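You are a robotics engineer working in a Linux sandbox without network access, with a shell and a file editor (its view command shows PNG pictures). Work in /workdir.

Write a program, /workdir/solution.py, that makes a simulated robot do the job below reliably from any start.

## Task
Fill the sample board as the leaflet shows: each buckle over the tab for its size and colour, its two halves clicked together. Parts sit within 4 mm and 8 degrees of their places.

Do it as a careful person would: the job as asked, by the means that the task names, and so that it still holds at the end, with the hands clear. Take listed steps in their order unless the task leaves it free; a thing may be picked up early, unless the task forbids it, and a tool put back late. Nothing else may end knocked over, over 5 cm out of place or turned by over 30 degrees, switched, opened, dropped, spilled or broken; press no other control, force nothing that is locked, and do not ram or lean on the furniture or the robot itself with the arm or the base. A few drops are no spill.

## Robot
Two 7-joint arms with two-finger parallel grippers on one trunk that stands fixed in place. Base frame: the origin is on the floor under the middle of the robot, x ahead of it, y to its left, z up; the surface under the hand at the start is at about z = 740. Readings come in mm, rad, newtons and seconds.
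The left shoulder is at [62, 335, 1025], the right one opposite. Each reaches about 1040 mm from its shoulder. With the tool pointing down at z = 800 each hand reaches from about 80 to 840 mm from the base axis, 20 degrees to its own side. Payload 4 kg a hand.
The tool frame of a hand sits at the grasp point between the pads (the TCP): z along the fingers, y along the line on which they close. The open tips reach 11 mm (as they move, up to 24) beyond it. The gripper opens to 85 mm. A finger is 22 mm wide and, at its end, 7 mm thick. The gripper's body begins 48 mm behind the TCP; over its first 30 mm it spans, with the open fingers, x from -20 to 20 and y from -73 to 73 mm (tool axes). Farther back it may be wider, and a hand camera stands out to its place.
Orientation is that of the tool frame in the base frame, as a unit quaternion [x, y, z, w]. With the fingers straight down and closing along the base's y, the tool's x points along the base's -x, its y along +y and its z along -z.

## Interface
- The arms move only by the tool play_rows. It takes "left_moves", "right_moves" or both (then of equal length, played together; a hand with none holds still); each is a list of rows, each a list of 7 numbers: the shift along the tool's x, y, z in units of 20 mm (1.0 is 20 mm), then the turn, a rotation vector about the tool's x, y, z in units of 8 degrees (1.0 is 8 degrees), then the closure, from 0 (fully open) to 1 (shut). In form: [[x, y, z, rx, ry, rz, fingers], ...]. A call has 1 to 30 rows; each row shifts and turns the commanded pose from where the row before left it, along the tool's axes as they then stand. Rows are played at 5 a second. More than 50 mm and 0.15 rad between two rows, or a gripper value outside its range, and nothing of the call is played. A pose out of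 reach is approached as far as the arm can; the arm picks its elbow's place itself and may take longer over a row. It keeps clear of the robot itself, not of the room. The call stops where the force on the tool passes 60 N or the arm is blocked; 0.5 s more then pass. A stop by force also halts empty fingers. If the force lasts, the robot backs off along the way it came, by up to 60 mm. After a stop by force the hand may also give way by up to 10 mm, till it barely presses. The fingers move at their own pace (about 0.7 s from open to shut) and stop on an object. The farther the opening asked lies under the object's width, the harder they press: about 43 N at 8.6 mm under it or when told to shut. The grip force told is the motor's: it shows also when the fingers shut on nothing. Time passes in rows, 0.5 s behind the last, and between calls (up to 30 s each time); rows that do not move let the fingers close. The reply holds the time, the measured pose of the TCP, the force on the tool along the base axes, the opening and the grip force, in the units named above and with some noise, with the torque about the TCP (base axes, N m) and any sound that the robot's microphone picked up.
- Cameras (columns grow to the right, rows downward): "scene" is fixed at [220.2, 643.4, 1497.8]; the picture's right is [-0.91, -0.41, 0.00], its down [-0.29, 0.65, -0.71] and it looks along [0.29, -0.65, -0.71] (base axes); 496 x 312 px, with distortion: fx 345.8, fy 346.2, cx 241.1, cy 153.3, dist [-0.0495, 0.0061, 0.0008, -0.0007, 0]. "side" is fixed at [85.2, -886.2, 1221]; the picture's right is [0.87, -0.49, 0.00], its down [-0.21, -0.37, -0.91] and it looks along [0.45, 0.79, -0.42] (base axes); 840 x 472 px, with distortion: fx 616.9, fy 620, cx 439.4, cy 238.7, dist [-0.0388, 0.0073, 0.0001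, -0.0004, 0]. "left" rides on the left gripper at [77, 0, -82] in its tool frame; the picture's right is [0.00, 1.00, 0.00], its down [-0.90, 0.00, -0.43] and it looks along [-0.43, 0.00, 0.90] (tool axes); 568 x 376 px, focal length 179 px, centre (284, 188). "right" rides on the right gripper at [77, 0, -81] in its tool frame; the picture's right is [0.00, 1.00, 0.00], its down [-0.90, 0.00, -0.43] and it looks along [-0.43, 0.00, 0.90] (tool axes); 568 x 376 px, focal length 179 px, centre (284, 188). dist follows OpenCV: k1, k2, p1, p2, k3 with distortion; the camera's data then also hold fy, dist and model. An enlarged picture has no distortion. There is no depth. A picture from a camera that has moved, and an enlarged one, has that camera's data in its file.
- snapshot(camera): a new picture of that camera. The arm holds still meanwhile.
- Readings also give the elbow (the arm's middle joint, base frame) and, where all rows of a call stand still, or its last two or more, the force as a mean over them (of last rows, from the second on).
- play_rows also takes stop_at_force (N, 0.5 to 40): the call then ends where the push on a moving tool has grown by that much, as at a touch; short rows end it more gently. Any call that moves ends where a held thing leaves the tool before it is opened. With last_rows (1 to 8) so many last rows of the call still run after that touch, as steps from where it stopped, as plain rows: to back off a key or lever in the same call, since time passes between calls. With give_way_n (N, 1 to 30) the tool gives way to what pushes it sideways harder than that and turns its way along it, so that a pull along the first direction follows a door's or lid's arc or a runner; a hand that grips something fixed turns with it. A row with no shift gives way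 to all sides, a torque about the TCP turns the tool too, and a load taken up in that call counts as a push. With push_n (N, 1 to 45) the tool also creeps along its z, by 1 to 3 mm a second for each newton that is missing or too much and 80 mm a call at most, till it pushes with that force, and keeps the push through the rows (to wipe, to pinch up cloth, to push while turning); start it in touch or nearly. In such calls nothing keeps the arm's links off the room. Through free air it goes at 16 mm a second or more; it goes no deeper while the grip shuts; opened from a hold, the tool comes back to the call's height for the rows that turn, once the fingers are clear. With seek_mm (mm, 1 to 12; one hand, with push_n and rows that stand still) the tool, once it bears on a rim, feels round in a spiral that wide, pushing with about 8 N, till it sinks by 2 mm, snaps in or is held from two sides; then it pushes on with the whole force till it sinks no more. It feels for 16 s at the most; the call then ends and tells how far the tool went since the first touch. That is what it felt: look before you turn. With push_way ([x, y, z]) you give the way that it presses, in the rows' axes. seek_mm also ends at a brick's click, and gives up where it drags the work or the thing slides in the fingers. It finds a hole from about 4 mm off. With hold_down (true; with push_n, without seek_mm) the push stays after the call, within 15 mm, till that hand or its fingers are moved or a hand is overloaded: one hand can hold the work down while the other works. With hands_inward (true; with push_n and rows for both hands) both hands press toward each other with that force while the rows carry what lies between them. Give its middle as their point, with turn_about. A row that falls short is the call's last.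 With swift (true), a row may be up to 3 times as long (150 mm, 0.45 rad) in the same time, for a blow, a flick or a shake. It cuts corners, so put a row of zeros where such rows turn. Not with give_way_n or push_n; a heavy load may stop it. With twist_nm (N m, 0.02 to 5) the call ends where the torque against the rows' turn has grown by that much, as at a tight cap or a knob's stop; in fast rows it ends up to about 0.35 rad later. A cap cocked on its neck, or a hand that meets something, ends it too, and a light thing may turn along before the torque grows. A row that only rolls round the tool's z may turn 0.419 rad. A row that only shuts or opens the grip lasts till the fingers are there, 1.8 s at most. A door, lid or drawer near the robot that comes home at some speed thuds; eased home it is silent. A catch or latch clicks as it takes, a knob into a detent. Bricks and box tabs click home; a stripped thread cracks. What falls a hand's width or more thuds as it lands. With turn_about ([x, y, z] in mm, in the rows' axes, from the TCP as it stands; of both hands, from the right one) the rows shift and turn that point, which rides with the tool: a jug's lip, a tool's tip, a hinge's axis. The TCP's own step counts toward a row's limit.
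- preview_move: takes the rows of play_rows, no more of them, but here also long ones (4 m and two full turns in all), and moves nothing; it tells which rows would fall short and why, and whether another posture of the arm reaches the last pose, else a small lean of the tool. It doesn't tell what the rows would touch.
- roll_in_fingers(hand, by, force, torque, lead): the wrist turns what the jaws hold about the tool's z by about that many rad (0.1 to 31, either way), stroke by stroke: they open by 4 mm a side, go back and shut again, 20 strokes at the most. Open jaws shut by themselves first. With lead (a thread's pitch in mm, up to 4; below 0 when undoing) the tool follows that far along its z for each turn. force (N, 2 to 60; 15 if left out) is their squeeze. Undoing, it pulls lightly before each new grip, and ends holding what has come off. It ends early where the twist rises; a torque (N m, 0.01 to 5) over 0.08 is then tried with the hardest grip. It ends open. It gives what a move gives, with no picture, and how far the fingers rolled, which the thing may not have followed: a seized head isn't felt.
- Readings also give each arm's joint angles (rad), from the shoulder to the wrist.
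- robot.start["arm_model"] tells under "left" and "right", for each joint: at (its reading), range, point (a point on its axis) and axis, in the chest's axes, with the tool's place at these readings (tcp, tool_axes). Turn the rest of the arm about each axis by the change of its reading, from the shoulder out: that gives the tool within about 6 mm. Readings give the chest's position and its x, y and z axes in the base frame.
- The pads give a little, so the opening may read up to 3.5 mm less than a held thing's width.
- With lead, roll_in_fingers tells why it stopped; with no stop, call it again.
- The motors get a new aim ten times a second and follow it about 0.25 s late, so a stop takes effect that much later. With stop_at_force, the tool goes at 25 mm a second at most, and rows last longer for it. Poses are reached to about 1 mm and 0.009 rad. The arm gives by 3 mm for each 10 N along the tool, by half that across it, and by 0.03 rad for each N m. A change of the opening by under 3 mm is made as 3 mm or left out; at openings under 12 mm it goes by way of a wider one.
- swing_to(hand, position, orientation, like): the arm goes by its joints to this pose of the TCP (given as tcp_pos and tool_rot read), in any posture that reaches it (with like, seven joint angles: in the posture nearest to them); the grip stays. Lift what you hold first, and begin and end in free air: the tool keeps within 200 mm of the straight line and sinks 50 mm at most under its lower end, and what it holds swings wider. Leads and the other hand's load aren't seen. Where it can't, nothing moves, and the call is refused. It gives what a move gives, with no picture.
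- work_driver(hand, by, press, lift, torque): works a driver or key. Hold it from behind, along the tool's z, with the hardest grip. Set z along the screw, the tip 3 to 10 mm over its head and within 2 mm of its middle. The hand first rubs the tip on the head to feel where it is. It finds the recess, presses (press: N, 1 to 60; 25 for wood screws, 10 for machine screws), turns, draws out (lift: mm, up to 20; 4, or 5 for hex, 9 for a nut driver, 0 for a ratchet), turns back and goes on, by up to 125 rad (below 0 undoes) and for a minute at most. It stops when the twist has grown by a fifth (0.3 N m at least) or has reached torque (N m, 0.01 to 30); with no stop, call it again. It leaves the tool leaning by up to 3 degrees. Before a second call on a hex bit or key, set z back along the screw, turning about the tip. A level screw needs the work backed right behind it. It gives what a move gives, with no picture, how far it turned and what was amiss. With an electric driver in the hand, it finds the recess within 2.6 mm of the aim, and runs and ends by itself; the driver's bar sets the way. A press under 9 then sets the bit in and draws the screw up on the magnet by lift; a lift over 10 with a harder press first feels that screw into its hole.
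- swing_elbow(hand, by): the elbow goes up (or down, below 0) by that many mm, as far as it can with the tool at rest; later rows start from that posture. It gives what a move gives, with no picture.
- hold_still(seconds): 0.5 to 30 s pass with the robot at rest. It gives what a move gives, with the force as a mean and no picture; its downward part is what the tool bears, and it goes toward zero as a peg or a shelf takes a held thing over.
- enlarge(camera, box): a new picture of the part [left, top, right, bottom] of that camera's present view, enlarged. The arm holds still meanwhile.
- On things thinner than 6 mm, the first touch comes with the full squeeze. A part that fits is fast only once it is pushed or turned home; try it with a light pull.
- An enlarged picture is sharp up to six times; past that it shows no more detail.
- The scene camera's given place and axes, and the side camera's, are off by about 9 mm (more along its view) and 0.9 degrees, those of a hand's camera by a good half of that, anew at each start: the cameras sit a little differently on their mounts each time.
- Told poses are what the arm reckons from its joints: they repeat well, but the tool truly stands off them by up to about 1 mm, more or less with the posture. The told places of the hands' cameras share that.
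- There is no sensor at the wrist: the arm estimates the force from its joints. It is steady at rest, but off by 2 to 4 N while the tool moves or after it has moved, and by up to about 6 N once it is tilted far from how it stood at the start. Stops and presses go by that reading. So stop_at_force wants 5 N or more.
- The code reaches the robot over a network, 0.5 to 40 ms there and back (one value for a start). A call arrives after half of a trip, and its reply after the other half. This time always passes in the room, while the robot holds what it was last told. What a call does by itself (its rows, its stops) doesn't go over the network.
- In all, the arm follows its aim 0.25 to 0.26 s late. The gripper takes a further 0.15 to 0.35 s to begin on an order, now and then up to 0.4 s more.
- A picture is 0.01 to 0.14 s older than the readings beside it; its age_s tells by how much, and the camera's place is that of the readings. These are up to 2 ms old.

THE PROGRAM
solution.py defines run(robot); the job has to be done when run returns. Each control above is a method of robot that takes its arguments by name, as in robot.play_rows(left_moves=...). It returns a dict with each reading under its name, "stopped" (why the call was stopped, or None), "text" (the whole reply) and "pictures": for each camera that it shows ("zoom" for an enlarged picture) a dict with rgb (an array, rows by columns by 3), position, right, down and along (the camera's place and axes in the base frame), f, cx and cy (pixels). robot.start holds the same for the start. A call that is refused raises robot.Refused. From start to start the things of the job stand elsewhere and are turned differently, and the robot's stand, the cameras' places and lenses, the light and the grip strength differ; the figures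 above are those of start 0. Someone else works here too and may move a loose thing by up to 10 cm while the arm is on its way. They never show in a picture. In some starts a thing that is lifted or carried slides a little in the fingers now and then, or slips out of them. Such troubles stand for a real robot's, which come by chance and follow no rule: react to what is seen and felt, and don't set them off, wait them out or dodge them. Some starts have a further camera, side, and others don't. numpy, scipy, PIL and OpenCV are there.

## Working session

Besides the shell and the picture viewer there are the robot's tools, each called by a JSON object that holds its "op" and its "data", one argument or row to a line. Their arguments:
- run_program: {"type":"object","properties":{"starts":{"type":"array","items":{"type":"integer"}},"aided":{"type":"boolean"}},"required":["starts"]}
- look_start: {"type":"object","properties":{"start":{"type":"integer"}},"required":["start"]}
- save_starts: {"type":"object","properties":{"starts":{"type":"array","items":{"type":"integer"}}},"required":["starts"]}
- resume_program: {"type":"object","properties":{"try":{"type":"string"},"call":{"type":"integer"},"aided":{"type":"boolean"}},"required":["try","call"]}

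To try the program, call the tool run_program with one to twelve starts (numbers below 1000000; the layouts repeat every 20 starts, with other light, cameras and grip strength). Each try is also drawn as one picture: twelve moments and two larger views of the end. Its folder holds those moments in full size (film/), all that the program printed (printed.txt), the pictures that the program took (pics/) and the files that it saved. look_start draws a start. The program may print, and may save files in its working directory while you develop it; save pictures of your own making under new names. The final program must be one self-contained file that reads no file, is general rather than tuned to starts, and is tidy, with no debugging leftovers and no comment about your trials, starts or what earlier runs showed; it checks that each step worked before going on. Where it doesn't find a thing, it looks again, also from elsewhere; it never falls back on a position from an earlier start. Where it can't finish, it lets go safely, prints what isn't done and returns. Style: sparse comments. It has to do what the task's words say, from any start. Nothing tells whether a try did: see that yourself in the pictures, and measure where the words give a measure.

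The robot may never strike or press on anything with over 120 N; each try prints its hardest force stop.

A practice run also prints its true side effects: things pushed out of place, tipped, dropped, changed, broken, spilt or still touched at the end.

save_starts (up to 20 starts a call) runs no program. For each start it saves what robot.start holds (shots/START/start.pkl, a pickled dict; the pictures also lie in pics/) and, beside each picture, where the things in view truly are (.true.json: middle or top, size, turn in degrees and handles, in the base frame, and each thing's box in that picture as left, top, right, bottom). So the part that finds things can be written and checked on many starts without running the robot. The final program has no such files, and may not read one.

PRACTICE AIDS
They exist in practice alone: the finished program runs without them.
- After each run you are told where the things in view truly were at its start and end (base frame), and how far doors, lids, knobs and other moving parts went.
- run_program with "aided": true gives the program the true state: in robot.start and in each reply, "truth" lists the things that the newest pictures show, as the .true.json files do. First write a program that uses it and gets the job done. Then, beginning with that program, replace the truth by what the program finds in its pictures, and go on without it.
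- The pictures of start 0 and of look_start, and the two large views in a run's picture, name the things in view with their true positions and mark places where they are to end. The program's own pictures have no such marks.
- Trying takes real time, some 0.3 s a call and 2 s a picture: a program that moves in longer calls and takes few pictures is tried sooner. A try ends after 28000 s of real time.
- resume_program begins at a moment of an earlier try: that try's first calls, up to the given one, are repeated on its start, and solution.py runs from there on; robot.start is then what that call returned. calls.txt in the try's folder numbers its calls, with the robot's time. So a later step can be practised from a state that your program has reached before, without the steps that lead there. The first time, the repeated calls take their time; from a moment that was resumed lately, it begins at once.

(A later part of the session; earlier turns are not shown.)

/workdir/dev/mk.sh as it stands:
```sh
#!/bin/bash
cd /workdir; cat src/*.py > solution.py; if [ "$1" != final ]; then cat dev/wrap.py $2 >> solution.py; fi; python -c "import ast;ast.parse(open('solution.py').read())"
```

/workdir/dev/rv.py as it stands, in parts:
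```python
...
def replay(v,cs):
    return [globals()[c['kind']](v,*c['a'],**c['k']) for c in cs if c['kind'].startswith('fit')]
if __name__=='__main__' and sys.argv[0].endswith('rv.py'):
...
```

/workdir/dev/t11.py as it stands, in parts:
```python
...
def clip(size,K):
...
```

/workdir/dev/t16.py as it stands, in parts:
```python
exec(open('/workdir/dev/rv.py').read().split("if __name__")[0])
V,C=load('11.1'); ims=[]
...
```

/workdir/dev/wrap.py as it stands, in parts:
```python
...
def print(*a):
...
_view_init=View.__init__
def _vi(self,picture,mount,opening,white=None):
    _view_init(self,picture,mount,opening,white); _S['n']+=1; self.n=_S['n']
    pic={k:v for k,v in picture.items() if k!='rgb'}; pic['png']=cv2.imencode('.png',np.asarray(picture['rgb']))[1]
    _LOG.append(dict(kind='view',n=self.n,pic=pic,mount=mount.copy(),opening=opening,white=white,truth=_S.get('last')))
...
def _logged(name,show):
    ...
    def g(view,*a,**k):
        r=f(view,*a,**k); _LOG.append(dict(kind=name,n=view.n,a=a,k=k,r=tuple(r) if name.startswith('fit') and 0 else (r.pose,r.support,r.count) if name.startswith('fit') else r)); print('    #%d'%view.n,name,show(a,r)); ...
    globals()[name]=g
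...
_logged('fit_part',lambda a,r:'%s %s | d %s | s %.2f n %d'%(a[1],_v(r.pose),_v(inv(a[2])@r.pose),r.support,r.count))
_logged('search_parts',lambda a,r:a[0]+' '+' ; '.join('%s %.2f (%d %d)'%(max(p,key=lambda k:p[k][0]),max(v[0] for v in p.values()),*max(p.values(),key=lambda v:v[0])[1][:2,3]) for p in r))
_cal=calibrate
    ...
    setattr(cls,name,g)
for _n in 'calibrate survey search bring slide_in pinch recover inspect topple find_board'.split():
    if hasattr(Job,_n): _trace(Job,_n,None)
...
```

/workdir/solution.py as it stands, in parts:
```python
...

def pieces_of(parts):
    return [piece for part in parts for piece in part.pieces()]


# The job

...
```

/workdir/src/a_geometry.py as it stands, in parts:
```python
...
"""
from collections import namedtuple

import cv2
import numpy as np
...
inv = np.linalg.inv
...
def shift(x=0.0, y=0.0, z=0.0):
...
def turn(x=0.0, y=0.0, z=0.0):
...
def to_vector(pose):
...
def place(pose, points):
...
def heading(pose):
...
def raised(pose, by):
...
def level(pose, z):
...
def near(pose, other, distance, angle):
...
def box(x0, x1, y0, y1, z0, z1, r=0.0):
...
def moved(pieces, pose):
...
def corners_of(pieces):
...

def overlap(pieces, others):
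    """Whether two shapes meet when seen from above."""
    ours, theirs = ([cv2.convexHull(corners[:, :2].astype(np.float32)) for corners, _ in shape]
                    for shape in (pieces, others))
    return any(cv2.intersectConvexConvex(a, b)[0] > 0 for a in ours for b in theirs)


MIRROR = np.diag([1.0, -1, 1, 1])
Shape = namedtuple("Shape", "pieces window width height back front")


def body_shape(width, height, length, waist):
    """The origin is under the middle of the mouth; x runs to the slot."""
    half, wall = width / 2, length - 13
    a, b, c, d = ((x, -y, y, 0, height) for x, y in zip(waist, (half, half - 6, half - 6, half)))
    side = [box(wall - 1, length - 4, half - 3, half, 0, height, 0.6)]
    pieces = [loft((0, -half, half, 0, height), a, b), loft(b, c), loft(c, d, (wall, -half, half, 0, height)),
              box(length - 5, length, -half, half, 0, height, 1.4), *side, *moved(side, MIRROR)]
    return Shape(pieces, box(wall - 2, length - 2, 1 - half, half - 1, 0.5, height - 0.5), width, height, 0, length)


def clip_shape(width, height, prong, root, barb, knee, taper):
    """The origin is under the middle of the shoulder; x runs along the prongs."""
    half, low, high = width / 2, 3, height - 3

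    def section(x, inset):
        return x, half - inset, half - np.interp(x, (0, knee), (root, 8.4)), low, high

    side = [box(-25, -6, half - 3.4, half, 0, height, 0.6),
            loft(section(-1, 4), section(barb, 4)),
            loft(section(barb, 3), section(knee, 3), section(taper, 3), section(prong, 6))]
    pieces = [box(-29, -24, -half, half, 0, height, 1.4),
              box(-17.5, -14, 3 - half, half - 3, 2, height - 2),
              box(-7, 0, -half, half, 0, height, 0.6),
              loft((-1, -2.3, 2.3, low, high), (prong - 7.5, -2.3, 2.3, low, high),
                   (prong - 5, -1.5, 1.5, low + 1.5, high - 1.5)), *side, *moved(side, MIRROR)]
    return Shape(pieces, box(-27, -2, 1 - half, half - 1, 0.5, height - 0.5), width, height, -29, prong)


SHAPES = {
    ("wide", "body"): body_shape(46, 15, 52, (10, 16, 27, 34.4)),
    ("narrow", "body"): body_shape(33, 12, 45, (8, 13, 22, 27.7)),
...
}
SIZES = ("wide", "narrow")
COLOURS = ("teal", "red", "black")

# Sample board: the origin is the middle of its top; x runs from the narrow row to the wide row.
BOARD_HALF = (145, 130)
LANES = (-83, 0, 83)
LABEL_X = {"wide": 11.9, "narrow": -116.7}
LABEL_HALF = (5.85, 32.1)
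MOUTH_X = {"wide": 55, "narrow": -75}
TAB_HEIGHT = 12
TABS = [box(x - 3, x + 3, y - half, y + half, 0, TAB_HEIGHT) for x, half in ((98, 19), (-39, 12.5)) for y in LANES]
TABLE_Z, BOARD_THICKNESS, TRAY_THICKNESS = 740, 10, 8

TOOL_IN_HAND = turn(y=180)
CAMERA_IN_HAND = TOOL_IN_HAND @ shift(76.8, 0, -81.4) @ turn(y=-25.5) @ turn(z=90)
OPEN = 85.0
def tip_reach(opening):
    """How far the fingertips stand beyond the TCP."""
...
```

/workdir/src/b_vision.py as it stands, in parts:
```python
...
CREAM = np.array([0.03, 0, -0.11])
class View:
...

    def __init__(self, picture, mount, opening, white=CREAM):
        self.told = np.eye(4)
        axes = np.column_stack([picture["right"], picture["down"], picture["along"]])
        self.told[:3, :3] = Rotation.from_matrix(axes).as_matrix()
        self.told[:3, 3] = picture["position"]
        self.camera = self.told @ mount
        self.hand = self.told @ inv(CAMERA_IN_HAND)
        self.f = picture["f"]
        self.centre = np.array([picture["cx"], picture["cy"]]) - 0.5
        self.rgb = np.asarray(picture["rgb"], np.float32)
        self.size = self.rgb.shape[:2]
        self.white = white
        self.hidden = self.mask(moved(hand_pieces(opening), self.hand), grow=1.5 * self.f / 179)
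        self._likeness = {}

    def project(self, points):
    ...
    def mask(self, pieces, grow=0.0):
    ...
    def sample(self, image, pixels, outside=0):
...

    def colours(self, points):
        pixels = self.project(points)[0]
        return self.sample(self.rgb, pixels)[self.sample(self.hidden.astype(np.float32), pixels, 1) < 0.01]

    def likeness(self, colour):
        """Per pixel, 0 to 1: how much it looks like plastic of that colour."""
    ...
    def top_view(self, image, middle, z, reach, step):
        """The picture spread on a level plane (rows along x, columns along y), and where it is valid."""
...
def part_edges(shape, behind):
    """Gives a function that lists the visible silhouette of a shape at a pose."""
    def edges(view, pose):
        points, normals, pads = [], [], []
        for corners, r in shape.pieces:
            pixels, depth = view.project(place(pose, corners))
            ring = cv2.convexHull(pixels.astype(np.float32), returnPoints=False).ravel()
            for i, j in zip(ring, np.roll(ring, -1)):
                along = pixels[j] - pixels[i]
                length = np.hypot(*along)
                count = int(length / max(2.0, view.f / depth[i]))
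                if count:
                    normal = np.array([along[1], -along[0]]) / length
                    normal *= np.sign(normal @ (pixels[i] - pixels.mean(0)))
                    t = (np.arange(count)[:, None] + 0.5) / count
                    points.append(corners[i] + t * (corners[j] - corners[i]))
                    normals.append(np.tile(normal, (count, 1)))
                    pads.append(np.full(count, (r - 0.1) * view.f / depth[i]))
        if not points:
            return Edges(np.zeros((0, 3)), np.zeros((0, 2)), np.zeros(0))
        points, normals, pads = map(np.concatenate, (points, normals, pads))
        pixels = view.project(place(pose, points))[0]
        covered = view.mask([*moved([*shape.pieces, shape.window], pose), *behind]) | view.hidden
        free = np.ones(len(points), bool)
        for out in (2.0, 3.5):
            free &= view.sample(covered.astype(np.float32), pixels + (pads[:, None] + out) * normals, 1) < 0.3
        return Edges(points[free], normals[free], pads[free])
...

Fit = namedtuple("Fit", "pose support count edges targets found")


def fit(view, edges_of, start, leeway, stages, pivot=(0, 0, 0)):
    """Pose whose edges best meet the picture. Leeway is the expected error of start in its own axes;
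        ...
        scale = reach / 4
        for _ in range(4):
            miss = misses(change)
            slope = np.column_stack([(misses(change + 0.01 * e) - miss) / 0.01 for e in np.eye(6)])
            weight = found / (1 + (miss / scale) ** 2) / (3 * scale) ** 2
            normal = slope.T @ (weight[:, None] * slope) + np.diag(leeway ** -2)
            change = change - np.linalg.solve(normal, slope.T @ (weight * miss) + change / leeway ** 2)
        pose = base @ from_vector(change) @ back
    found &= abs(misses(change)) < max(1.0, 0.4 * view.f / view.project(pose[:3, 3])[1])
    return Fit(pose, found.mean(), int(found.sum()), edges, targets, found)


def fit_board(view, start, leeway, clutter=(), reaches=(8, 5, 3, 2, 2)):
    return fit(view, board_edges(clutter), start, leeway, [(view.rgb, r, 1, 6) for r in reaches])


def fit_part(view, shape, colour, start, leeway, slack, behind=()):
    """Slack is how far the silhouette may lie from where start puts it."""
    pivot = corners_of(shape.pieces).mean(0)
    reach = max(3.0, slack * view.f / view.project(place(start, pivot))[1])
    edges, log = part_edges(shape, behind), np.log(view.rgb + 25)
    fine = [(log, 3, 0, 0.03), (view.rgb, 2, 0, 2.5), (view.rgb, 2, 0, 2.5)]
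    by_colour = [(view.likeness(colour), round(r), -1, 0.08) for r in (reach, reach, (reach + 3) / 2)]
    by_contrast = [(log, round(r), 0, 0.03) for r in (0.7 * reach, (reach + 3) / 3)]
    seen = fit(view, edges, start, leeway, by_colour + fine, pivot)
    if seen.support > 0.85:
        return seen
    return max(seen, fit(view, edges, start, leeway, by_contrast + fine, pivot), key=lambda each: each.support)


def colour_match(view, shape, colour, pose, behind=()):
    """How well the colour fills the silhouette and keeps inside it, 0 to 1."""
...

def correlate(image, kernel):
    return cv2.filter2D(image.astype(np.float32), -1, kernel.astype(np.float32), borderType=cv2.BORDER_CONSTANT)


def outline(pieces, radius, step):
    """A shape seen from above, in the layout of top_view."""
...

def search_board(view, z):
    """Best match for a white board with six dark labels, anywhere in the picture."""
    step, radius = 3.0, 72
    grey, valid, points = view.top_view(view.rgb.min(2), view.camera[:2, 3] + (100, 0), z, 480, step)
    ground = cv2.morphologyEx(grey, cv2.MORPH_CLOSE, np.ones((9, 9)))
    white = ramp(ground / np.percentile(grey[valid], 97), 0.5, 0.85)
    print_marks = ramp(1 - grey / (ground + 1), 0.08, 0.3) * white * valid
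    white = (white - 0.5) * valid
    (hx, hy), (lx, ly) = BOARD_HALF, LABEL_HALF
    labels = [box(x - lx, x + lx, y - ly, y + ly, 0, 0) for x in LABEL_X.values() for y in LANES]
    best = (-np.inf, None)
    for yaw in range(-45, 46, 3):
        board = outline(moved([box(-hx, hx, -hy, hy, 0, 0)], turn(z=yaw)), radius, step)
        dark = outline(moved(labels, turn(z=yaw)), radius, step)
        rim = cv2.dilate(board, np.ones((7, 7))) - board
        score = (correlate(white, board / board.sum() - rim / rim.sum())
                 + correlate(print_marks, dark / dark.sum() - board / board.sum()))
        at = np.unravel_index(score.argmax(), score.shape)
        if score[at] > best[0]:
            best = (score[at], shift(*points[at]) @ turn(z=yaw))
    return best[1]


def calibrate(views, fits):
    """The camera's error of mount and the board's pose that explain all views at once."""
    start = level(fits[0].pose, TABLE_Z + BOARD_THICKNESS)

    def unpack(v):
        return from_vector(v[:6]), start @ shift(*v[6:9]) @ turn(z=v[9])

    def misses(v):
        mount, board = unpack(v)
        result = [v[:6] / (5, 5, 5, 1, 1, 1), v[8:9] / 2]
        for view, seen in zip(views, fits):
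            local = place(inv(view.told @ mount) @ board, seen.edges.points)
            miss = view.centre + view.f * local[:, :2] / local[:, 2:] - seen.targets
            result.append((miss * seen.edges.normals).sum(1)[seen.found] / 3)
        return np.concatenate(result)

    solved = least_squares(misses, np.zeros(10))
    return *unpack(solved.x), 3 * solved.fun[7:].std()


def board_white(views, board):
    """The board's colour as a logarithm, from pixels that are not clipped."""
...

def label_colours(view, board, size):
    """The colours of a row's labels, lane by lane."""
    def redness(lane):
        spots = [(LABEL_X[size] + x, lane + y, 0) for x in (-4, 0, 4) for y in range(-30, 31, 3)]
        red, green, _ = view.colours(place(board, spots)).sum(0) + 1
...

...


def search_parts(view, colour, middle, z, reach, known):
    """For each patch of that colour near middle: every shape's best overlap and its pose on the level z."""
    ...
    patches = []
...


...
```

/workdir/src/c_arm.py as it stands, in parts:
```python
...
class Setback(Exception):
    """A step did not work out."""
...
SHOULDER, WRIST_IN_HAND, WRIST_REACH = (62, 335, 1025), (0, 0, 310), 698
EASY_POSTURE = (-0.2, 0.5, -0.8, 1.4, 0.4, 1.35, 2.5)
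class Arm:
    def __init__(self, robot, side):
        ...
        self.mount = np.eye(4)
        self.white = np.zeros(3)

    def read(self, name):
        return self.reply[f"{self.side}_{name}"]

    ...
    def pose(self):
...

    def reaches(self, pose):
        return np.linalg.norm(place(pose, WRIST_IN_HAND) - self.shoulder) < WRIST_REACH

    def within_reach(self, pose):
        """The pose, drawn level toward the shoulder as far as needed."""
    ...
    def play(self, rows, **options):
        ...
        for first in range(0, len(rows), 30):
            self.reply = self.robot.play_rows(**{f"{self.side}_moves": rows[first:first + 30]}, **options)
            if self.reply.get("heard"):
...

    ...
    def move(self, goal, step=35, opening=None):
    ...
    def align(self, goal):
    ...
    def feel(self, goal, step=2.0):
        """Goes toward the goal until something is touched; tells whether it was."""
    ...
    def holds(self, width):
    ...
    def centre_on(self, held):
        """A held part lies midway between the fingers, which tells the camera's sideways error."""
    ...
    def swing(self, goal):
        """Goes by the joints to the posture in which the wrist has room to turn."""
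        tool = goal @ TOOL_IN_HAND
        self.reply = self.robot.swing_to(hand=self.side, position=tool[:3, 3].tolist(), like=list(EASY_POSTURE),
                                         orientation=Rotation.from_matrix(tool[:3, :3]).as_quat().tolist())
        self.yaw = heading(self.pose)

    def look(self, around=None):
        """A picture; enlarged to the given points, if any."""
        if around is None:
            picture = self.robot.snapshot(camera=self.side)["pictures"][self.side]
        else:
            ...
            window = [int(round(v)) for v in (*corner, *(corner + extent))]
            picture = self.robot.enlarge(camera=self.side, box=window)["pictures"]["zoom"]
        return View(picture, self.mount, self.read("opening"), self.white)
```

```bash
cd /workdir && cp -r src dev/src_v1 && python - <<'EOF'
p='src/a_geometry.py'; s=open(p).read()
s=s.replace("from collections import namedtuple\n","from collections import namedtuple\nfrom contextlib import suppress\n")
s=s.replace('''def overlap(pieces, others):''','''def pieces_of(parts):
    return [piece for part in parts for piece in moved(part.shape.pieces, part.pose)]


def overlap(pieces, others):''')
s=s.replace('''Shape = namedtuple("Shape", "pieces window width height back front")
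''','''

class Shape(namedtuple("Shape", "pieces windows width height back front")):
    """A buckle part; its windows cover the openings, whose edges are too dim to go by."""

    @property
    def middle(self):
        return np.array([(self.back + self.front) / 2, 0, self.height / 2])

    def solid(self, pose):
        return moved(self.pieces + self.windows, pose)
''')
s=s.replace("Shape(pieces, box(wall - 2, length - 2, 1 - half, half - 1, 0.5, height - 0.5), width,","Shape(pieces, [box(wall - 2, length - 2, 1 - half, half - 1, 0.5, height - 0.5)], width,")
s=s.replace("Shape(pieces, box(-27, -2, 1 - half, half - 1, 0.5, height - 0.5), width,","Shape(pieces, [box(-27, -2, 1 - half, half - 1, 0.5, height - 0.5)], width,")
s=s.replace('''SHAPES = {
''','''def buckle_shape(body, clip):
    return body._replace(pieces=body.pieces + clip.pieces, windows=body.windows + clip.windows, back=clip.back)


SIZES = ("wide", "narrow")
COLOURS = ("teal", "red", "black")
SHAPES = {
''')
s=s.replace('''}
SIZES = ("wide", "narrow")
COLOURS = ("teal", "red", "black")
''','''}
SHAPES.update({(size, "buckle"): buckle_shape(SHAPES[size, "body"], SHAPES[size, "clip"]) for size in SIZES})
''')
s=s.replace('''TABLE_Z, BOARD_THICKNESS, TRAY_THICKNESS = 740, 10, 8
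''','''BOARD_THICKNESS, TRAY_THICKNESS = 10, 8
BOARD_Z = 740 + BOARD_THICKNESS
BOARD = [box(-BOARD_HALF[0], BOARD_HALF[0], -BOARD_HALF[1], BOARD_HALF[1], -BOARD_THICKNESS, 0)]
''')
open(p,'w').write(s)

p='src/b_vision.py'; s=open(p).read()
s=s.replace("covered = view.mask([*moved([*shape.pieces, shape.window], pose), *behind]) | view.hidden","covered = view.mask([*shape.solid(pose), *behind]) | view.hidden")
s=s.replace('''    def colours(self, points):
        pixels = self.project(points)[0]
        return self.sample(self.rgb, pixels)[self.sample(self.hidden.astype(np.float32), pixels, 1) < 0.01]
''','''    def shows(self, points):
        return self.sample(self.hidden.astype(np.float32), self.project(points)[0], 1) < 0.01

    def scale(self, point):
        """Pixels per mm at a point."""
        return self.f / self.project(point)[1]

    def colours(self, points):
        return self.sample(self.rgb, self.project(points)[0])[self.shows(points)]
''')
s=s.replace('''        pixels = self.project(points)[0]
        valid = self.sample(self.hidden.astype(np.float32), pixels, 1) < 0.01
        return self.sample(image, pixels), valid, points
''','''        return self.sample(image, self.project(points)[0]), self.shows(points), points
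''')
s=s.replace("max(1.0, 0.4 * view.f / view.project(pose[:3, 3])[1])","max(1.0, 0.4 * view.scale(pose[:3, 3]))")
old=s[s.index('def fit_part'):s.index('def correlate')]
s=s.replace(old,'''def colour_match(view, shape, colour, pose, behind):
    """How well the colour fills the silhouette and keeps inside it, 0 to 1."""
    pieces, like = moved(shape.pieces, pose), view.likeness(colour)
    inside = view.mask(pieces) > view.hidden
    taken = view.mask([*shape.solid(pose), *behind], 1.5) | view.hidden
    around = view.mask(pieces, 5 * view.scale(pose[:3, 3])) > taken
    return like[inside].sum() / (inside.sum() + like[around].sum() + 1)


def fit_part(view, shape, colour, start, leeway, slack, behind=()):
    """Slack is how far the silhouette may lie from where start puts it."""
    reach = max(3.0, slack * view.scale(place(start, shape.middle)))
    edges, log = part_edges(shape, behind), np.log(view.rgb + 25)
    fine = [(log, 3, 0, 0.03), (view.rgb, 2, 0, 2.5), (view.rgb, 2, 0, 2.5)]
    by_colour = [(view.likeness(colour), round(r), -1, 0.08) for r in (reach, reach, (reach + 3) / 2)]
    by_contrast = [(log, round(r), 0, 0.03) for r in (0.7 * reach, (reach + 3) / 3)]
    seen = fit(view, edges, start, leeway, by_colour + fine, shape.middle)
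    if seen.support < 0.85:
        seen = max(seen, fit(view, edges, start, leeway, by_contrast + fine, shape.middle), key=SUPPORT)
    genuine = seen.count >= 25 and colour_match(view, shape, colour, seen.pose, behind) > 0.4
    return seen if genuine else seen._replace(support=0.0)


''')
s=s.replace('''Fit = namedtuple("Fit", "pose support count edges targets found")
''','''Fit = namedtuple("Fit", "pose support count edges targets found")
SUPPORT = attrgetter("support")
''')
s=s.replace('''def search_board(view, z):''','''def search_board(view):''').replace("view.camera[:2, 3] + (100, 0), z, 480, step)","view.camera[:2, 3] + (100, 0), BOARD_Z, 480, step)")
s=s.replace('''    (hx, hy), (lx, ly) = BOARD_HALF, LABEL_HALF
''','''    lx, ly = LABEL_HALF
''').replace("outline(moved([box(-hx, hx, -hy, hy, 0, 0)], turn(z=yaw)), radius, step)","outline(moved(BOARD, turn(z=yaw)), radius, step)")
s=s.replace('''def calibrate(views, fits):''','''def detect_board(view, guess, clutter=()):
    """The board's fit near the guess or else anywhere in the picture; None if it is not there."""
    def fit_from(start, reaches):
        seen = fit_board(view, start, (10, 10, 6, 1.5, 1.5, 3), clutter, reaches)
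        return seen if seen.support > 0.65 and seen.count > 120 else None

    seen = None if guess is None else fit_from(guess, (12, 8, 5, 3, 2, 2))
    return seen or fit_from(search_board(view), (8, 5, 3, 2, 2))


def calibrate(views, fits):''').replace("level(fits[0].pose, TABLE_Z + BOARD_THICKNESS)","level(fits[0].pose, BOARD_Z)")
s=s.replace("def fit_board(view, start, leeway, clutter=(), reaches=(8, 5, 3, 2, 2)):","def fit_board(view, start, leeway, clutter, reaches):")
old=s[s.index('def search_parts'):]
s=s.replace(old,'''def search_parts(view, colour, names, middle, reach, known):
    """Guesses (name, pose) for parts of that colour that lie around middle, apart from the known pieces."""
    step, radius, margin, mid = 1.25, 44, 62, 7
    like = view.likeness(colour) * (1 - view.mask(known, 2))
    like, valid, points = view.top_view(like, middle, middle[2] + mid, reach + margin * step, step)
    like = like * valid
    blurred = cv2.GaussianBlur(like, (0, 0), 12 / step)
    peaks = (blurred == cv2.dilate(blurred, np.ones((25, 25)))) & (blurred > 0.15)
    peaks = np.argwhere(peaks[margin:-margin, margin:-margin]) + margin
    guesses = []
    for i, j in sorted(peaks, key=lambda at: np.linalg.norm(points[tuple(at)] - middle))[:6]:
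        patch = like[i - margin:i + margin + 1, j - margin:j + margin + 1]
        ray = points[i, j] - view.camera[:3, 3]
        shear = np.eye(4)
        shear[:2, 2] = -ray[:2] / ray[2]
        for name in names:
            matches = []
            for yaw in range(-180, 180, 10):
                lying = turn(z=yaw) @ shift(-SHAPES[name].middle[0], 0, -mid)
                inside = outline(moved(SHAPES[name].pieces, shear @ lying), radius, step)
                common, around = (cv2.matchTemplate(patch, kernel, cv2.TM_CCORR)
                                  for kernel in (inside, cv2.dilate(inside, np.ones((15, 15)))))
                score = common / (inside.sum() + around - common)
                di, dj = np.array(np.unravel_index(score.argmax(), score.shape)) + radius - margin
                matches.append((score.max(), name, shift(*points[i + di, j + dj]) @ lying))
            matches.sort(key=itemgetter(0), reverse=True)
            other_way = next(match for match in matches if not near(match[2], matches[0][2], np.inf, 45))
            guesses += [match for match in (matches[0], other_way) if match[0] > max(0.35, matches[0][0] - 0.08)]
    return [(name, pose) for _, name, pose in sorted(guesses, key=itemgetter(0), reverse=True)]
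''')
open(p,'w').write(s)
p='src/a_geometry.py'; s=open(p).read()
s=s.replace("from contextlib import suppress\n","from contextlib import suppress\nfrom operator import attrgetter, itemgetter\n"); open(p,'w').write(s)

p='src/c_arm.py'; s=open(p).read()
s=s.replace("self.white = np.zeros(3)","self.white = CREAM")
s=s.replace('''    def read(self, name):''','''    def call(self, control, **arguments):
        try:
            return getattr(self.robot, control)(**arguments)
        except self.robot.Refused as refusal:
            raise Setback(refusal) from None

    def read(self, name):''')
s=s.replace('''    def reaches(self, pose):
        return np.linalg.norm(place(pose, WRIST_IN_HAND) - self.shoulder) < WRIST_REACH
''','''    def reaches(self, pose, stretch=0):
        return np.linalg.norm(place(pose, WRIST_IN_HAND) - self.shoulder) < WRIST_REACH + stretch
''')
s=s.replace('self.robot.play_rows(**{','self.call("play_rows", **{')
s=s.replace('''self.robot.swing_to(hand=self.side, position=tool[:3, 3].tolist(), like=list(EASY_POSTURE),
                                         orientation''','''self.call("swing_to", hand=self.side, position=tool[:3, 3].tolist(), like=list(EASY_POSTURE),
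                               orientation''')
s=s.replace('self.robot.snapshot(camera','self.call("snapshot", camera').replace('self.robot.enlarge(camera','self.call("enlarge", camera')
open(p,'w').write(s)
EOF
cat > src/d_task.py <<'EOF'
# Parts and grips

class Grip(namedtuple("Grip", "x sideways span room")):
    """Where the fingers take a part, along its length; room is the gap beside each open finger."""

    @property
    def opening(self):
        return self.span + 2 * self.room

    def hand(self, arm, lean, clear):
        """The hand's pose in the part's axes, with the fingertips that far above the ground."""
        clear += 11 * abs(np.sin(np.radians(lean)))
        yaw = 0 if self.sideways else 90 * arm.outward
        return shift(self.x, 0, clear) @ turn(z=yaw) @ turn(y=-lean) @ shift(z=tip_reach(self.span))

    def fingers(self):
        finger = [box(-12.5, 12.5, self.span / 2, self.opening / 2 + 8.5, 0, 0)]
        return moved(finger + moved(finger, MIRROR), shift(self.x) @ turn(z=0 if self.sideways else 90))

    def leeway(self, slide, swivel):
        """How a held part can move between the pads, in its own axes."""
        return (slide, 1.5, slide, 1, swivel, 1.5) if self.sideways else (1.5, slide, slide, swivel, 1.5, 3)


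class Part:
    """A body, a clip, or a body that has become a buckle by taking its clip."""

    def __init__(self, size, colour, kind, lane, body=None):
        self.size, self.colour, self.kind, self.body = size, colour, kind, body
        self.seat = shift(MOUTH_X[size], lane)
        self.lay_by = self.seat @ shift(-self.shape.front - 13 if body else -50)
        self.pose = None
        self.lost, self.done = True, False
        self.tries = 0
        self.blocked = []

    def __str__(self):
        return f"{self.size} {self.colour} {self.kind}"

    @property
    def name(self):
        return self.size, self.kind

    @property
    def shape(self):
        return SHAPES[self.name]

    @property
    def middle(self):
        return place(self.pose, self.shape.middle)

    def grips(self):
        """The usual grip, the same with less room, and those for tight spots."""
        back, front, width = self.shape.back, self.shape.front, self.shape.width
        usual, *others = (-14, -22, -6, -31, 2) if self.kind == "clip" else (front - 11, front - 1, 5, -2)
        grips = [Grip(usual, True, width, 8)] + [Grip(x, True, width, 3) for x in (usual, *others)]
        if self.name == ("wide", "clip"):
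            front -= 5
        if self.kind != "buckle":
            grips.insert(4, Grip((back + front) / 2, False, front - back, 3))
        return grips

    def note(self, pose):
        if self.pose is not None and not near(self.pose, pose, 5, 6):
            self.blocked = []
        self.pose, self.lost = pose, False

    def bounds(self, margin):
        s = self.shape
        half = s.width / 2 + margin
        return place(self.pose, box(s.back - margin, s.front + margin, -half, half, 0, s.height)[0])


def gap_before(clip):
    """How far the clip still has to go into its body; None unless it lies in line with it."""
    x, y, z, *angles = to_vector(inv(clip.body.pose) @ clip.pose)
    in_line = -clip.shape.front - 22 < x < 2 and abs(y) < 6 and abs(z) < 2.5 and np.linalg.norm(angles) < 9
    return -x if in_line else None


# The bench: where things are

BOARD_VIEWS = ((0, 0, 12), (0, 0, -18), (45, -22, 0), (90, 0, 0), (160, 0, 8), (60, 18, 0))
TRAY_SPOTS = ((-20, 280), (-20, -280))
OTHER_SPOTS = ((0, 0), *((x, y) for y in (160, -160, 390, -390) for x in (-120, 70)))


class Bench:
    def __init__(self, robot):
        self.arms = [Arm(robot, "right"), Arm(robot, "left")]
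        self.active = self.arms[0]
        self.board = self.home = None
        self.parts = []

    def use(self, arm):
        for other in self.arms:
            if other is not arm and not near(other.rest, other.pose, 20, 20):
                other.move(other.rest)
        self.active = arm

    def arms_for(self, point):
        return sorted(self.arms, key=lambda arm: np.linalg.norm(arm.shoulder - point) - 60 * (arm is self.active))

    def find_board(self, arm):
        spots = [(x, y * arm.outward, z) for x, y, z in ((450, 60, 1010), (450, -60, 940), (560, 130, 940))]
        for spot in spots if self.board is None else [self.board[:3, 3] + (0, 0, 170), *spots]:
            arm.move(arm.within_reach(shift(*spot)))
            seen = detect_board(arm.look(), self.board)
            if seen:
                return level(seen.pose, seen.pose[2, 3])
        raise Setback("the sample board was not found")

    def calibrate(self, arm):
        """Looks at the board from several sides to learn how the camera sits on the hand."""
        self.use(arm)
        board = self.find_board(arm)
        views, fits = [], []
        for yaw, roll, pitch in BOARD_VIEWS:
            hand = turn(z=yaw * arm.outward) @ turn(roll * arm.outward, pitch)
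            aim = place(hand @ CAMERA_IN_HAND, (0, -45, 235))
            arm.move(arm.within_reach(shift(*board[:2, 3] - aim[:2], BOARD_Z + max(-aim[2], 130)) @ hand))
            view = arm.look()
            if seen := detect_board(view, board):
                views.append(view)
                fits.append(seen)
        if len(views) >= 3:
            mount, board, scatter = calibrate(views, fits)
            if scatter < 0.8:
                for view in views:
                    view.camera = view.told @ mount
                arm.mount, arm.white, self.board = mount, board_white(views, board), board
                return views
        raise Setback(f"the {arm.side} camera could not be calibrated")

    def prepare(self):
        """Calibrates both cameras and lists the parts in the order in which they are fitted."""
        for arm in self.arms:
            if abs(arm.read("joint angles")[6] - EASY_POSTURE[6]) > 2:
                with suppress(Setback):
                    arm.swing(arm.rest)
        waiting = list(self.arms)
        for arm in self.arms * 3:
            if arm in waiting:
                with suppress(Setback):
                    views = self.calibrate(arm)
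                    waiting.remove(arm)
        if self.board is None:
            raise Setback("the sample board was not found")
        self.home = self.board
        for size in SIZES:
            lanes = list(zip(label_colours(views, self.board, size), LANES))
            bodies = [Part(size, colour, "body", lane) for colour, lane in lanes]
            self.parts += bodies + [Part(size, colour, "clip", lane, body) for body, (colour, lane) in zip(bodies, lanes)]

    def on_board(self, point):
        return all(abs(place(inv(self.board), point)[:2]) < BOARD_HALF)

    def before_leaflet(self, pose):
        x, y = (inv(self.home) @ pose)[:2, 3]
        return -270 < x < 165 and abs(y) < 540

    def known(self, but=None):
        return [part for part in self.parts if part is not but and not part.lost]

    def neighbours(self, part, point):
        return pieces_of(other for other in self.known(part) if np.linalg.norm(other.middle - point) < 110)

    def seated(self, body):
        return not body.lost and near(self.board @ body.seat, body.pose, 3.5, 5)

    def note_board(self, pose):
        board = level(pose, self.board[2, 3])
        for part in self.parts:
            if part.pose is not None and self.on_board(part.middle):
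                part.pose = board @ inv(self.board) @ part.pose
        self.board = board

    def see_board(self, arm, held=()):
        """The board's pose as this hand sees it now; None if the hand had to go and look for it."""
        clutter = [*held, *moved(TABS, self.board), *pieces_of(self.known())]
        seen = fit_board(arm.look(), self.board, (5, 5, 1, 0.4, 0.4, 2), clutter, (8, 5, 3, 2, 2))
        if seen.support < 0.7 or seen.count < 40:
            self.note_board(self.find_board(arm))
            return None
        self.note_board(seen.pose)
        return seen.pose

    def locate(self, view, part, guess, tilted=True):
        """The best fit of a part near the guess: flat on the board, a tray or the table, or else askew."""
        shape, middle = part.shape, place(guess, part.shape.middle)
        behind = self.neighbours(part, middle)
        table = self.board[2, 3] - BOARD_THICKNESS
        ray = middle - view.camera[:3, 3]

        def lying(z):
            spot = middle + ray * (z + shape.height / 2 - middle[2]) / ray[2]
            return shift(*spot) @ turn(z=heading(guess))

        def attempt(start, leeway, slack):
            return fit_part(view, shape, part.colour, start @ shift(*-shape.middle), leeway, slack, behind)

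        best = None
        for ground in [BOARD_THICKNESS] if self.on_board(middle) else [TRAY_THICKNESS, 0]:
            seen = attempt(lying(table + ground), (6, 6, 0.7, 0.3, 0.3, 8), 4)
            best = seen if best is None or seen.support > best.support + 0.05 else best
            if best.support > 0.78:
                return best
        if tilted:
            starts = [guess @ shift(*shape.middle)]
            starts += [lying(table + 13) @ turn(x, y) for x, y in ((0, 15), (0, -15), (15, 0), (-15, 0))]
            fits = [attempt(start, (6, 6, 8, 12, 12, 8), 6) for start in starts]
            fits = [seen for seen in fits if corners_of(moved(shape.pieces, seen.pose))[:, 2].min() > table - 3]
            best = max([best] + [seen for seen in fits if seen.support > best.support + 0.1], key=SUPPORT)
        return best

    def recognise(self, view, part, guess):
        """Tells whether the part lies near the guess, and notes its pose if so."""
        seen = self.locate(view, part, guess)
        part.lost = True
        if seen.support > 0.65:
            part.note(seen.pose)
        return not part.lost

    def pick_out(self, view, colour, spot, reach):
        """Looks for lost parts of a colour among the patches that no known part explains."""
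        lost = {part.name: part for part in self.parts if part.lost and part.colour == colour}
        guesses = search_parts(view, colour, lost, spot, reach, pieces_of(self.known())) if lost else []
        for tilted in (False, True):
            for name, guess in guesses:
                part = lost[name]
                taken = any(np.linalg.norm(other.middle - place(guess, part.shape.middle)) < 20
                            for other in self.known())
                if part.lost and not taken and self.before_leaflet(guess):
                    seen = self.locate(view, part, guess, tilted)
                    if seen.support > 0.72:
                        part.note(seen.pose)

    def survey(self, spot, reach=150):
        """Looks down on a spot and notes the loose parts that lie around it."""
        arm = self.arms_for(spot)[0]
        self.use(arm)
        arm.move(arm.within_reach(shift(spot[0] + 25, spot[1], spot[2] + 165)), opening=OPEN)
        view = arm.look(spot + box(-reach, reach, -reach, reach, 0, 0)[0])
        for part in self.known():
            if not part.done and view.shows(part.bounds(3)).all():
                self.recognise(view, part, part.pose)
        for colour in COLOURS:
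            self.pick_out(view, colour, spot, reach)

    def search(self, part):
        """Looks for a part where it was last, then on the trays, then all round."""
        spots = [place(self.home, (*spot, 0)) for spot in TRAY_SPOTS[::-1 if part.body else 1] + OTHER_SPOTS]
        if part.pose is not None:
            if self.on_board(part.middle):
                self.note_board(self.find_board(self.active))
            spots[:0] = [np.r_[part.middle[:2] + aside, self.home[2, 3]] for aside in ((0, 0), (-60, 40))]
        for spot in spots:
            self.survey(spot)
            if not part.lost:
                return
        part.tries += TRIES // 2
        raise Setback(f"the {part} was not found")

    def free_grips(self, part):
        """The part's grips: first those that leave the fingers clear of other things and have not failed."""
        obstacles = moved(TABS, self.board) + self.neighbours(part, part.middle)
        if part.pose[2, 3] < self.board[2, 3] - 5:
            obstacles += moved(BOARD, self.board)
        return sorted(part.grips(), key=lambda grip: part.blocked.count(grip)
                      + 1.5 * overlap(moved(grip.fingers(), part.pose), obstacles))


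# The job

HOVER, CARRY = 42, 32
LEANS = (0, 4, 8, 12, 16, 20, 24, -8, -16)
CLOSE_GAP = 2.4
TRIES = 12


class Job(Bench):
    def plan(self, part, choices):
        """The first of the choices (grip, fingertip clearance, spot on the board) that an arm can reach."""
        for grip, clear, spot in choices:
            for lean in LEANS:
                for arm in self.arms_for(part.middle):
                    hand = grip.hand(arm, lean, clear)
                    poses = (part.pose @ hand, self.board @ spot @ hand)
                    if all(arm.reaches(raised(pose, up)) for pose in poses for up in (0, HOVER)):
                        return arm, grip, hand, spot
        raise Setback(f"the {part} is out of reach")

    def approach(self, part, choose, others=()):
        """Brings a hand over the part and has a close look at it and the others."""
        for _ in range(4):
            if part.lost:
                self.search(part)
            arm, grip, hand, spot = self.plan(part, choose())
            self.use(arm)
            expected = part.pose
            arm.move(raised(expected @ hand, HOVER), opening=grip.opening)
            view = arm.look(np.vstack([each.bounds(15) for each in (part, *others)]))
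            if self.recognise(view, part, expected) and near(expected, part.pose, 6, 6):
                for other in others:
                    if not self.recognise(view, other, other.pose):
                        raise Setback(f"the {other} is not where it was")
                return arm, grip, hand, spot
        raise Setback(f"the {part} could not be made out")

    def reach_down(self, arm, goal, height):
        """Lowers the open fingers past a thing of that height; tells whether they got there."""
        arm.align(raised(goal, height + 3))
        if arm.feel(goal, 3):
            short = arm.pose[2, 3] - goal[2, 3]
            arm.move(raised(arm.pose, 2 if short < 3 else 10), 5)
            return short < 3
        return True

    def see_held(self, arm, part, grip, held):
        """The part's pose in the hand as the camera shows it; None if it is not near the expected one."""
        part.pose = arm.pose @ held
        view = arm.look(part.bounds(14))
        behind = self.neighbours(part, part.middle) if part.middle[2] < self.board[2, 3] + 20 else ()
        best = fit_part(view, part.shape, part.colour, view.hand @ held, grip.leeway(2, 2), 4, behind)
        for swivel in (0, 15, -15):
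            if best.support < 0.85:
                about = turn(y=swivel) if grip.sideways else turn(x=swivel)
                start = view.hand @ held @ shift(grip.x) @ about @ shift(-grip.x)
                seen = fit_part(view, part.shape, part.colour, start, grip.leeway(8, 12), 9, behind)
                best = seen if seen.support > best.support + 0.05 else best
        if best.support < 0.7:
            return None
        held = inv(view.hand) @ best.pose
        if grip.sideways:
            arm.centre_on(held @ shift(grip.x))
        return held

    def take(self, arm, part, grip, hand):
        """Grips a part where it lies; gives its pose in the hand."""
        part.blocked.append(grip)
        part.lost = True
        if not self.reach_down(arm, part.pose @ hand, part.shape.height - 2):
            raise Setback(f"a finger met something beside the {part}")
        arm.grip(grip.span - 10)
        expected = inv(arm.pose) @ part.pose
        held = self.see_held(arm, part, grip, expected) if arm.holds(grip.span) else None
        if held is None or not near(expected, held, 7, 12):
            raise Setback(f"the {part} was not gripped as meant")
        part.blocked = []
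        return held

    def let_go(self, arm, opening):
        arm.grip(opening)
        arm.move(raised(arm.pose, HOVER), 12)

    def carry(self, arm, part, grip, held, spot):
        """Takes the held part to over a spot on the board; gives the board's pose as seen from there."""
        for _ in range(3):
            arm.move(raised(self.board @ spot @ inv(held), CARRY), 25)
            if not arm.holds(grip.span):
                raise Setback(f"the {part} slipped out")
            board = self.see_board(arm, moved(part.shape.pieces, arm.pose @ held))
            if board is not None:
                return board
        raise Setback("the sample board could not be made out")

    def onto_tab(self, arm, body, grip, taken):
        """Lowers the held body over its tab; tells whether it got down to the board."""
        held = taken
        for nudge in (0, 0, 1.5, -1.5):
            board = self.carry(arm, body, grip, held, body.seat)
            held = self.see_held(arm, body, grip, held)
            if held is None or not near(taken, held, 9, 8):
                return False
            goal = board @ body.seat @ shift(nudge) @ inv(held)
            if not arm.reaches(goal, 8):
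                return False
            arm.align(raised(goal, TAB_HEIGHT + 3))
            arm.feel(raised(goal, -1.5))
            if arm.pose[2, 3] - goal[2, 3] < 3:
                return True
            arm.move(raised(arm.pose, 10), 5)
        return False

    def into_lay_by(self, arm, part, grip, taken):
        """Sets the held part down on the free strip of its lane, allowing for a slide in the fingers."""
        goal = self.carry(arm, part, grip, taken, part.lay_by) @ part.lay_by @ inv(taken)
        held = self.see_held(arm, part, grip, taken)
        if held is not None:
            slide = place(goal @ held, part.shape.middle) - place(goal @ taken, part.shape.middle)
            goal = shift(*-slide[:2]) @ goal
            arm.align(raised(goal, CARRY))
        arm.feel(raised(goal, -1.5), 2.5)

    def bring(self, part):
        """Puts a body over its tab; a clip, or a body that is badly held, goes to its lay-by."""
        def choose():
            usual = part.grips()[:2] if part.kind != "clip" else []
            return [(grip, 2.5, part.seat if grip in usual else part.lay_by) for grip in self.free_grips(part)]

        arm, grip, hand, spot = self.approach(part, choose)
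        if part.kind != "clip" and self.seated(part):
            return
        held = self.take(arm, part, grip, hand)
        origin = arm.pose
        try:
            arm.move(raised(origin, CARRY), 10)
            if spot is part.lay_by or not self.onto_tab(arm, part, grip, held):
                spot = part.lay_by
                self.into_lay_by(arm, part, grip, held)
        except Setback:
            if arm.holds(grip.span):
                arm.move(raised(arm.pose, max(0, origin[2, 3] + CARRY - arm.pose[2, 3])), 10)
                arm.move(raised(origin, CARRY), 25)
                arm.feel(origin, 2.5)
            part.pose = arm.pose @ held
            raise
        part.note(self.board @ spot)
        self.let_go(arm, grip.opening)
        if spot is part.seat:
            self.recognise(arm.look(part.bounds(15)), part, part.pose)

    def slide_in(self, clip, body):
        """Slides the clip along the board into the body until its barbs meet resistance."""
        arm, grip, hand, _ = self.approach(clip, lambda: [(clip.grips()[0], 2.5, clip.seat)], [body])
        if gap_before(clip) is None or not self.seated(body):
            return
        held = self.take(arm, clip, grip, hand)
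        z = self.board[2, 3]
        clip.note(level(arm.pose @ held, z))
        hand = raised(inv(clip.pose) @ arm.pose, 0.3)
        entry = clip.shape.front + 3
        for gap in (entry - 13, -1):
            expected = body.pose
            view = arm.look(np.vstack([clip.bounds(8), body.bounds(8)]))
            if not self.recognise(view, body, expected) or not near(expected, body.pose, 4, 5):
                raise Setback(f"the {clip} did not enter its body")
            mouth = level(body.pose, z)
            now = -(inv(mouth) @ clip.pose)[0, 3]
            if now > gap:
                arm.align(mouth @ shift(-min(now, entry)) @ hand)
                arm.feel(mouth @ shift(-gap) @ hand)
                clip.pose = level(arm.pose @ inv(hand), z)
        self.let_go(arm, grip.opening)

    def pinch(self, clip, body):
        """Presses the halves together from both ends; tells whether they are closed."""
        length = body.shape.front - clip.shape.back
        grip = Grip(body.shape.front - length / 2, False, length, (OPEN - length) / 2)
        arm, _, hand, _ = self.approach(body, lambda: [(grip, 5.5, body.seat)], [clip])
        gap = gap_before(clip)
        if gap is None or gap > CLOSE_GAP or not self.seated(body):
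            return False
        mouth = level(body.pose, self.board[2, 3])
        if not any(self.reach_down(arm, mouth @ shift(nudge - gap / 2) @ hand, body.shape.height - 8)
                   for nudge in (0, 1, -1, 2, -2)):
            raise Setback(f"the fingers did not get past the {body}")
        arm.sounds.clear()
        for squeeze in (6, 12):
            arm.grip(length - squeeze)
            if clicked := any("snap" in sound for sound in arm.sounds):
                break
        self.let_go(arm, OPEN)
        view = arm.look(np.vstack([clip.bounds(12), body.bounds(12)]))
        if not (self.recognise(view, body, body.pose) and self.recognise(view, clip, clip.pose)):
            raise Setback(f"the {clip} could not be made out")
        gap = gap_before(clip)
        return gap is not None and gap < (1.2 if clicked else 0.6)

    def advance(self, part):
        """Takes the next step with a part."""
        body = part.body
        if body is None:
            self.bring(part)
            part.done = self.seated(part)
        elif body.lost:
            self.search(body)
        elif not self.seated(body):
            body.done = False
            self.note_board(self.find_board(self.active))
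        elif part.lost or gap_before(part) is None:
            self.bring(part)
        elif gap_before(part) > CLOSE_GAP:
            self.slide_in(part, body)
        elif self.pinch(part, body):
            self.parts.remove(part)
            body.kind = "buckle"

    def withdraw(self):
        """Lets go and takes the hand up from the bench."""
        arm = self.active
        with suppress(Setback):
            self.let_go(arm, arm.read("opening") + 8)

    def inspect(self):
        """Checks every finished part once more from above the board."""
        arm = self.arms_for(self.board[:3, 3])[0]
        self.use(arm)
        self.note_board(self.find_board(arm))
        for size in SIZES:
            row = [part for part in self.parts if part.size == size and part.done]
            view = arm.look(np.vstack([part.bounds(8) for part in row])) if row else None
            for part in row:
                part.done = self.recognise(view, part, part.pose) and self.seated(part)

    def next_part(self):
        waiting = (part for part in self.parts if not part.done and part.tries < TRIES)
        return next((part for part in waiting if part.body is None or part.body.done), None)

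    def attempt(self, step, *arguments):
        try:
            step(*arguments)
        except (Setback, ValueError, cv2.error) as setback:
            print(f"Trying again: {setback}")
            self.withdraw()

    def work(self):
        self.prepare()
        for _ in range(3):
            while part := self.next_part():
                part.tries += 1
                self.attempt(self.advance, part)
            self.attempt(self.inspect)
            if all(part.done for part in self.parts):
                return
            for part in self.parts:
                part.tries = 0
        while part := self.next_part():
            part.tries += TRIES // 2
            self.attempt(self.advance, part)

    def finish(self):
        for arm in self.arms:
            with suppress(Setback):
                arm.move(arm.rest, opening=OPEN)
        undone = [str(part) for part in self.parts if not part.done] if self.parts else ["all buckles"]
        print("Not done: " + ", ".join(undone) if undone else "All six buckles are on their tabs and closed.")


def run(robot):
    job = Job(robot)
    try:
        job.work()
    except Setback as setback:
        print(f"Stopped: {setback}")
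    finally:
        job.finish()
EOF
python - <<'EOF'
p='/workdir/src/b_vision.py'; s=open(p).read()
old=s[s.index('def label_colours'):s.index('def search_parts')]
s=s.replace(old,'''def label_colours(views, board, size):
    """The colours of a row's labels, lane by lane."""
    def redness(lane):
        spots = place(board, [(LABEL_X[size] + x, lane + y, 0) for x in (-4, 0, 4) for y in range(-30, 31, 3)])
        red, green, _ = sum(view.colours(spots).sum(0) for view in views) + 1
        return red / green

    ranked = dict(zip(sorted(LANES, key=redness), ("teal", "black", "red")))
    return [ranked[lane] for lane in LANES]


''')
open(p,'w').write(s)
p='/workdir/dev/wrap.py'; s=open(p).read()
i=s.index("_logged('search_parts'"); j=s.index('\n',i)
s=s[:i]+"""_logged('search_parts',lambda a,r:a[0]+' '+' ; '.join('%s %s (%d %d %d)'%(*n,*p[:2,3],heading(p)) for n,p in r))"""+s[j:]
s=s.replace("_LOG.append(dict(kind=name,n=view.n,a=a,","_LOG.append(dict(kind=name,n=view.n,a=tuple([k for k,s in SHAPES.items() if s is x][0] if isinstance(x,Shape) else list(x) if isinstance(x,dict) else x for x in a),")
s=s.replace("'calibrate survey search bring slide_in pinch recover inspect topple find_board'","'calibrate survey search bring slide_in pinch withdraw inspect find_board into_lay_by'")
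s=s.replace("white=None):\n    _view_init","white=CREAM):\n    _view_init")
open(p,'w').write(s)
p='/workdir/dev/rv.py'; s=open(p).read()
s=s.replace("return [globals()[c['kind']](v,*c['a'],**c['k']) for c in cs if c['kind'].startswith('fit')]","return [globals()[c['kind']](v,*((SHAPES[c['a'][0]],)+c['a'][1:] if c['kind']=='fit_part' else c['a']),**c['k']) for c in cs if c['kind'].startswith('fit')]")
open(p,'w').write(s)
EOF
dev/mk.sh; python -m pyflakes src/*.py 2>/dev/null | head -0; dev/mk.sh final; python -m pyflakes solution.py; dev/mk.sh
```

```text
python3.13: No module named pyflakes
```

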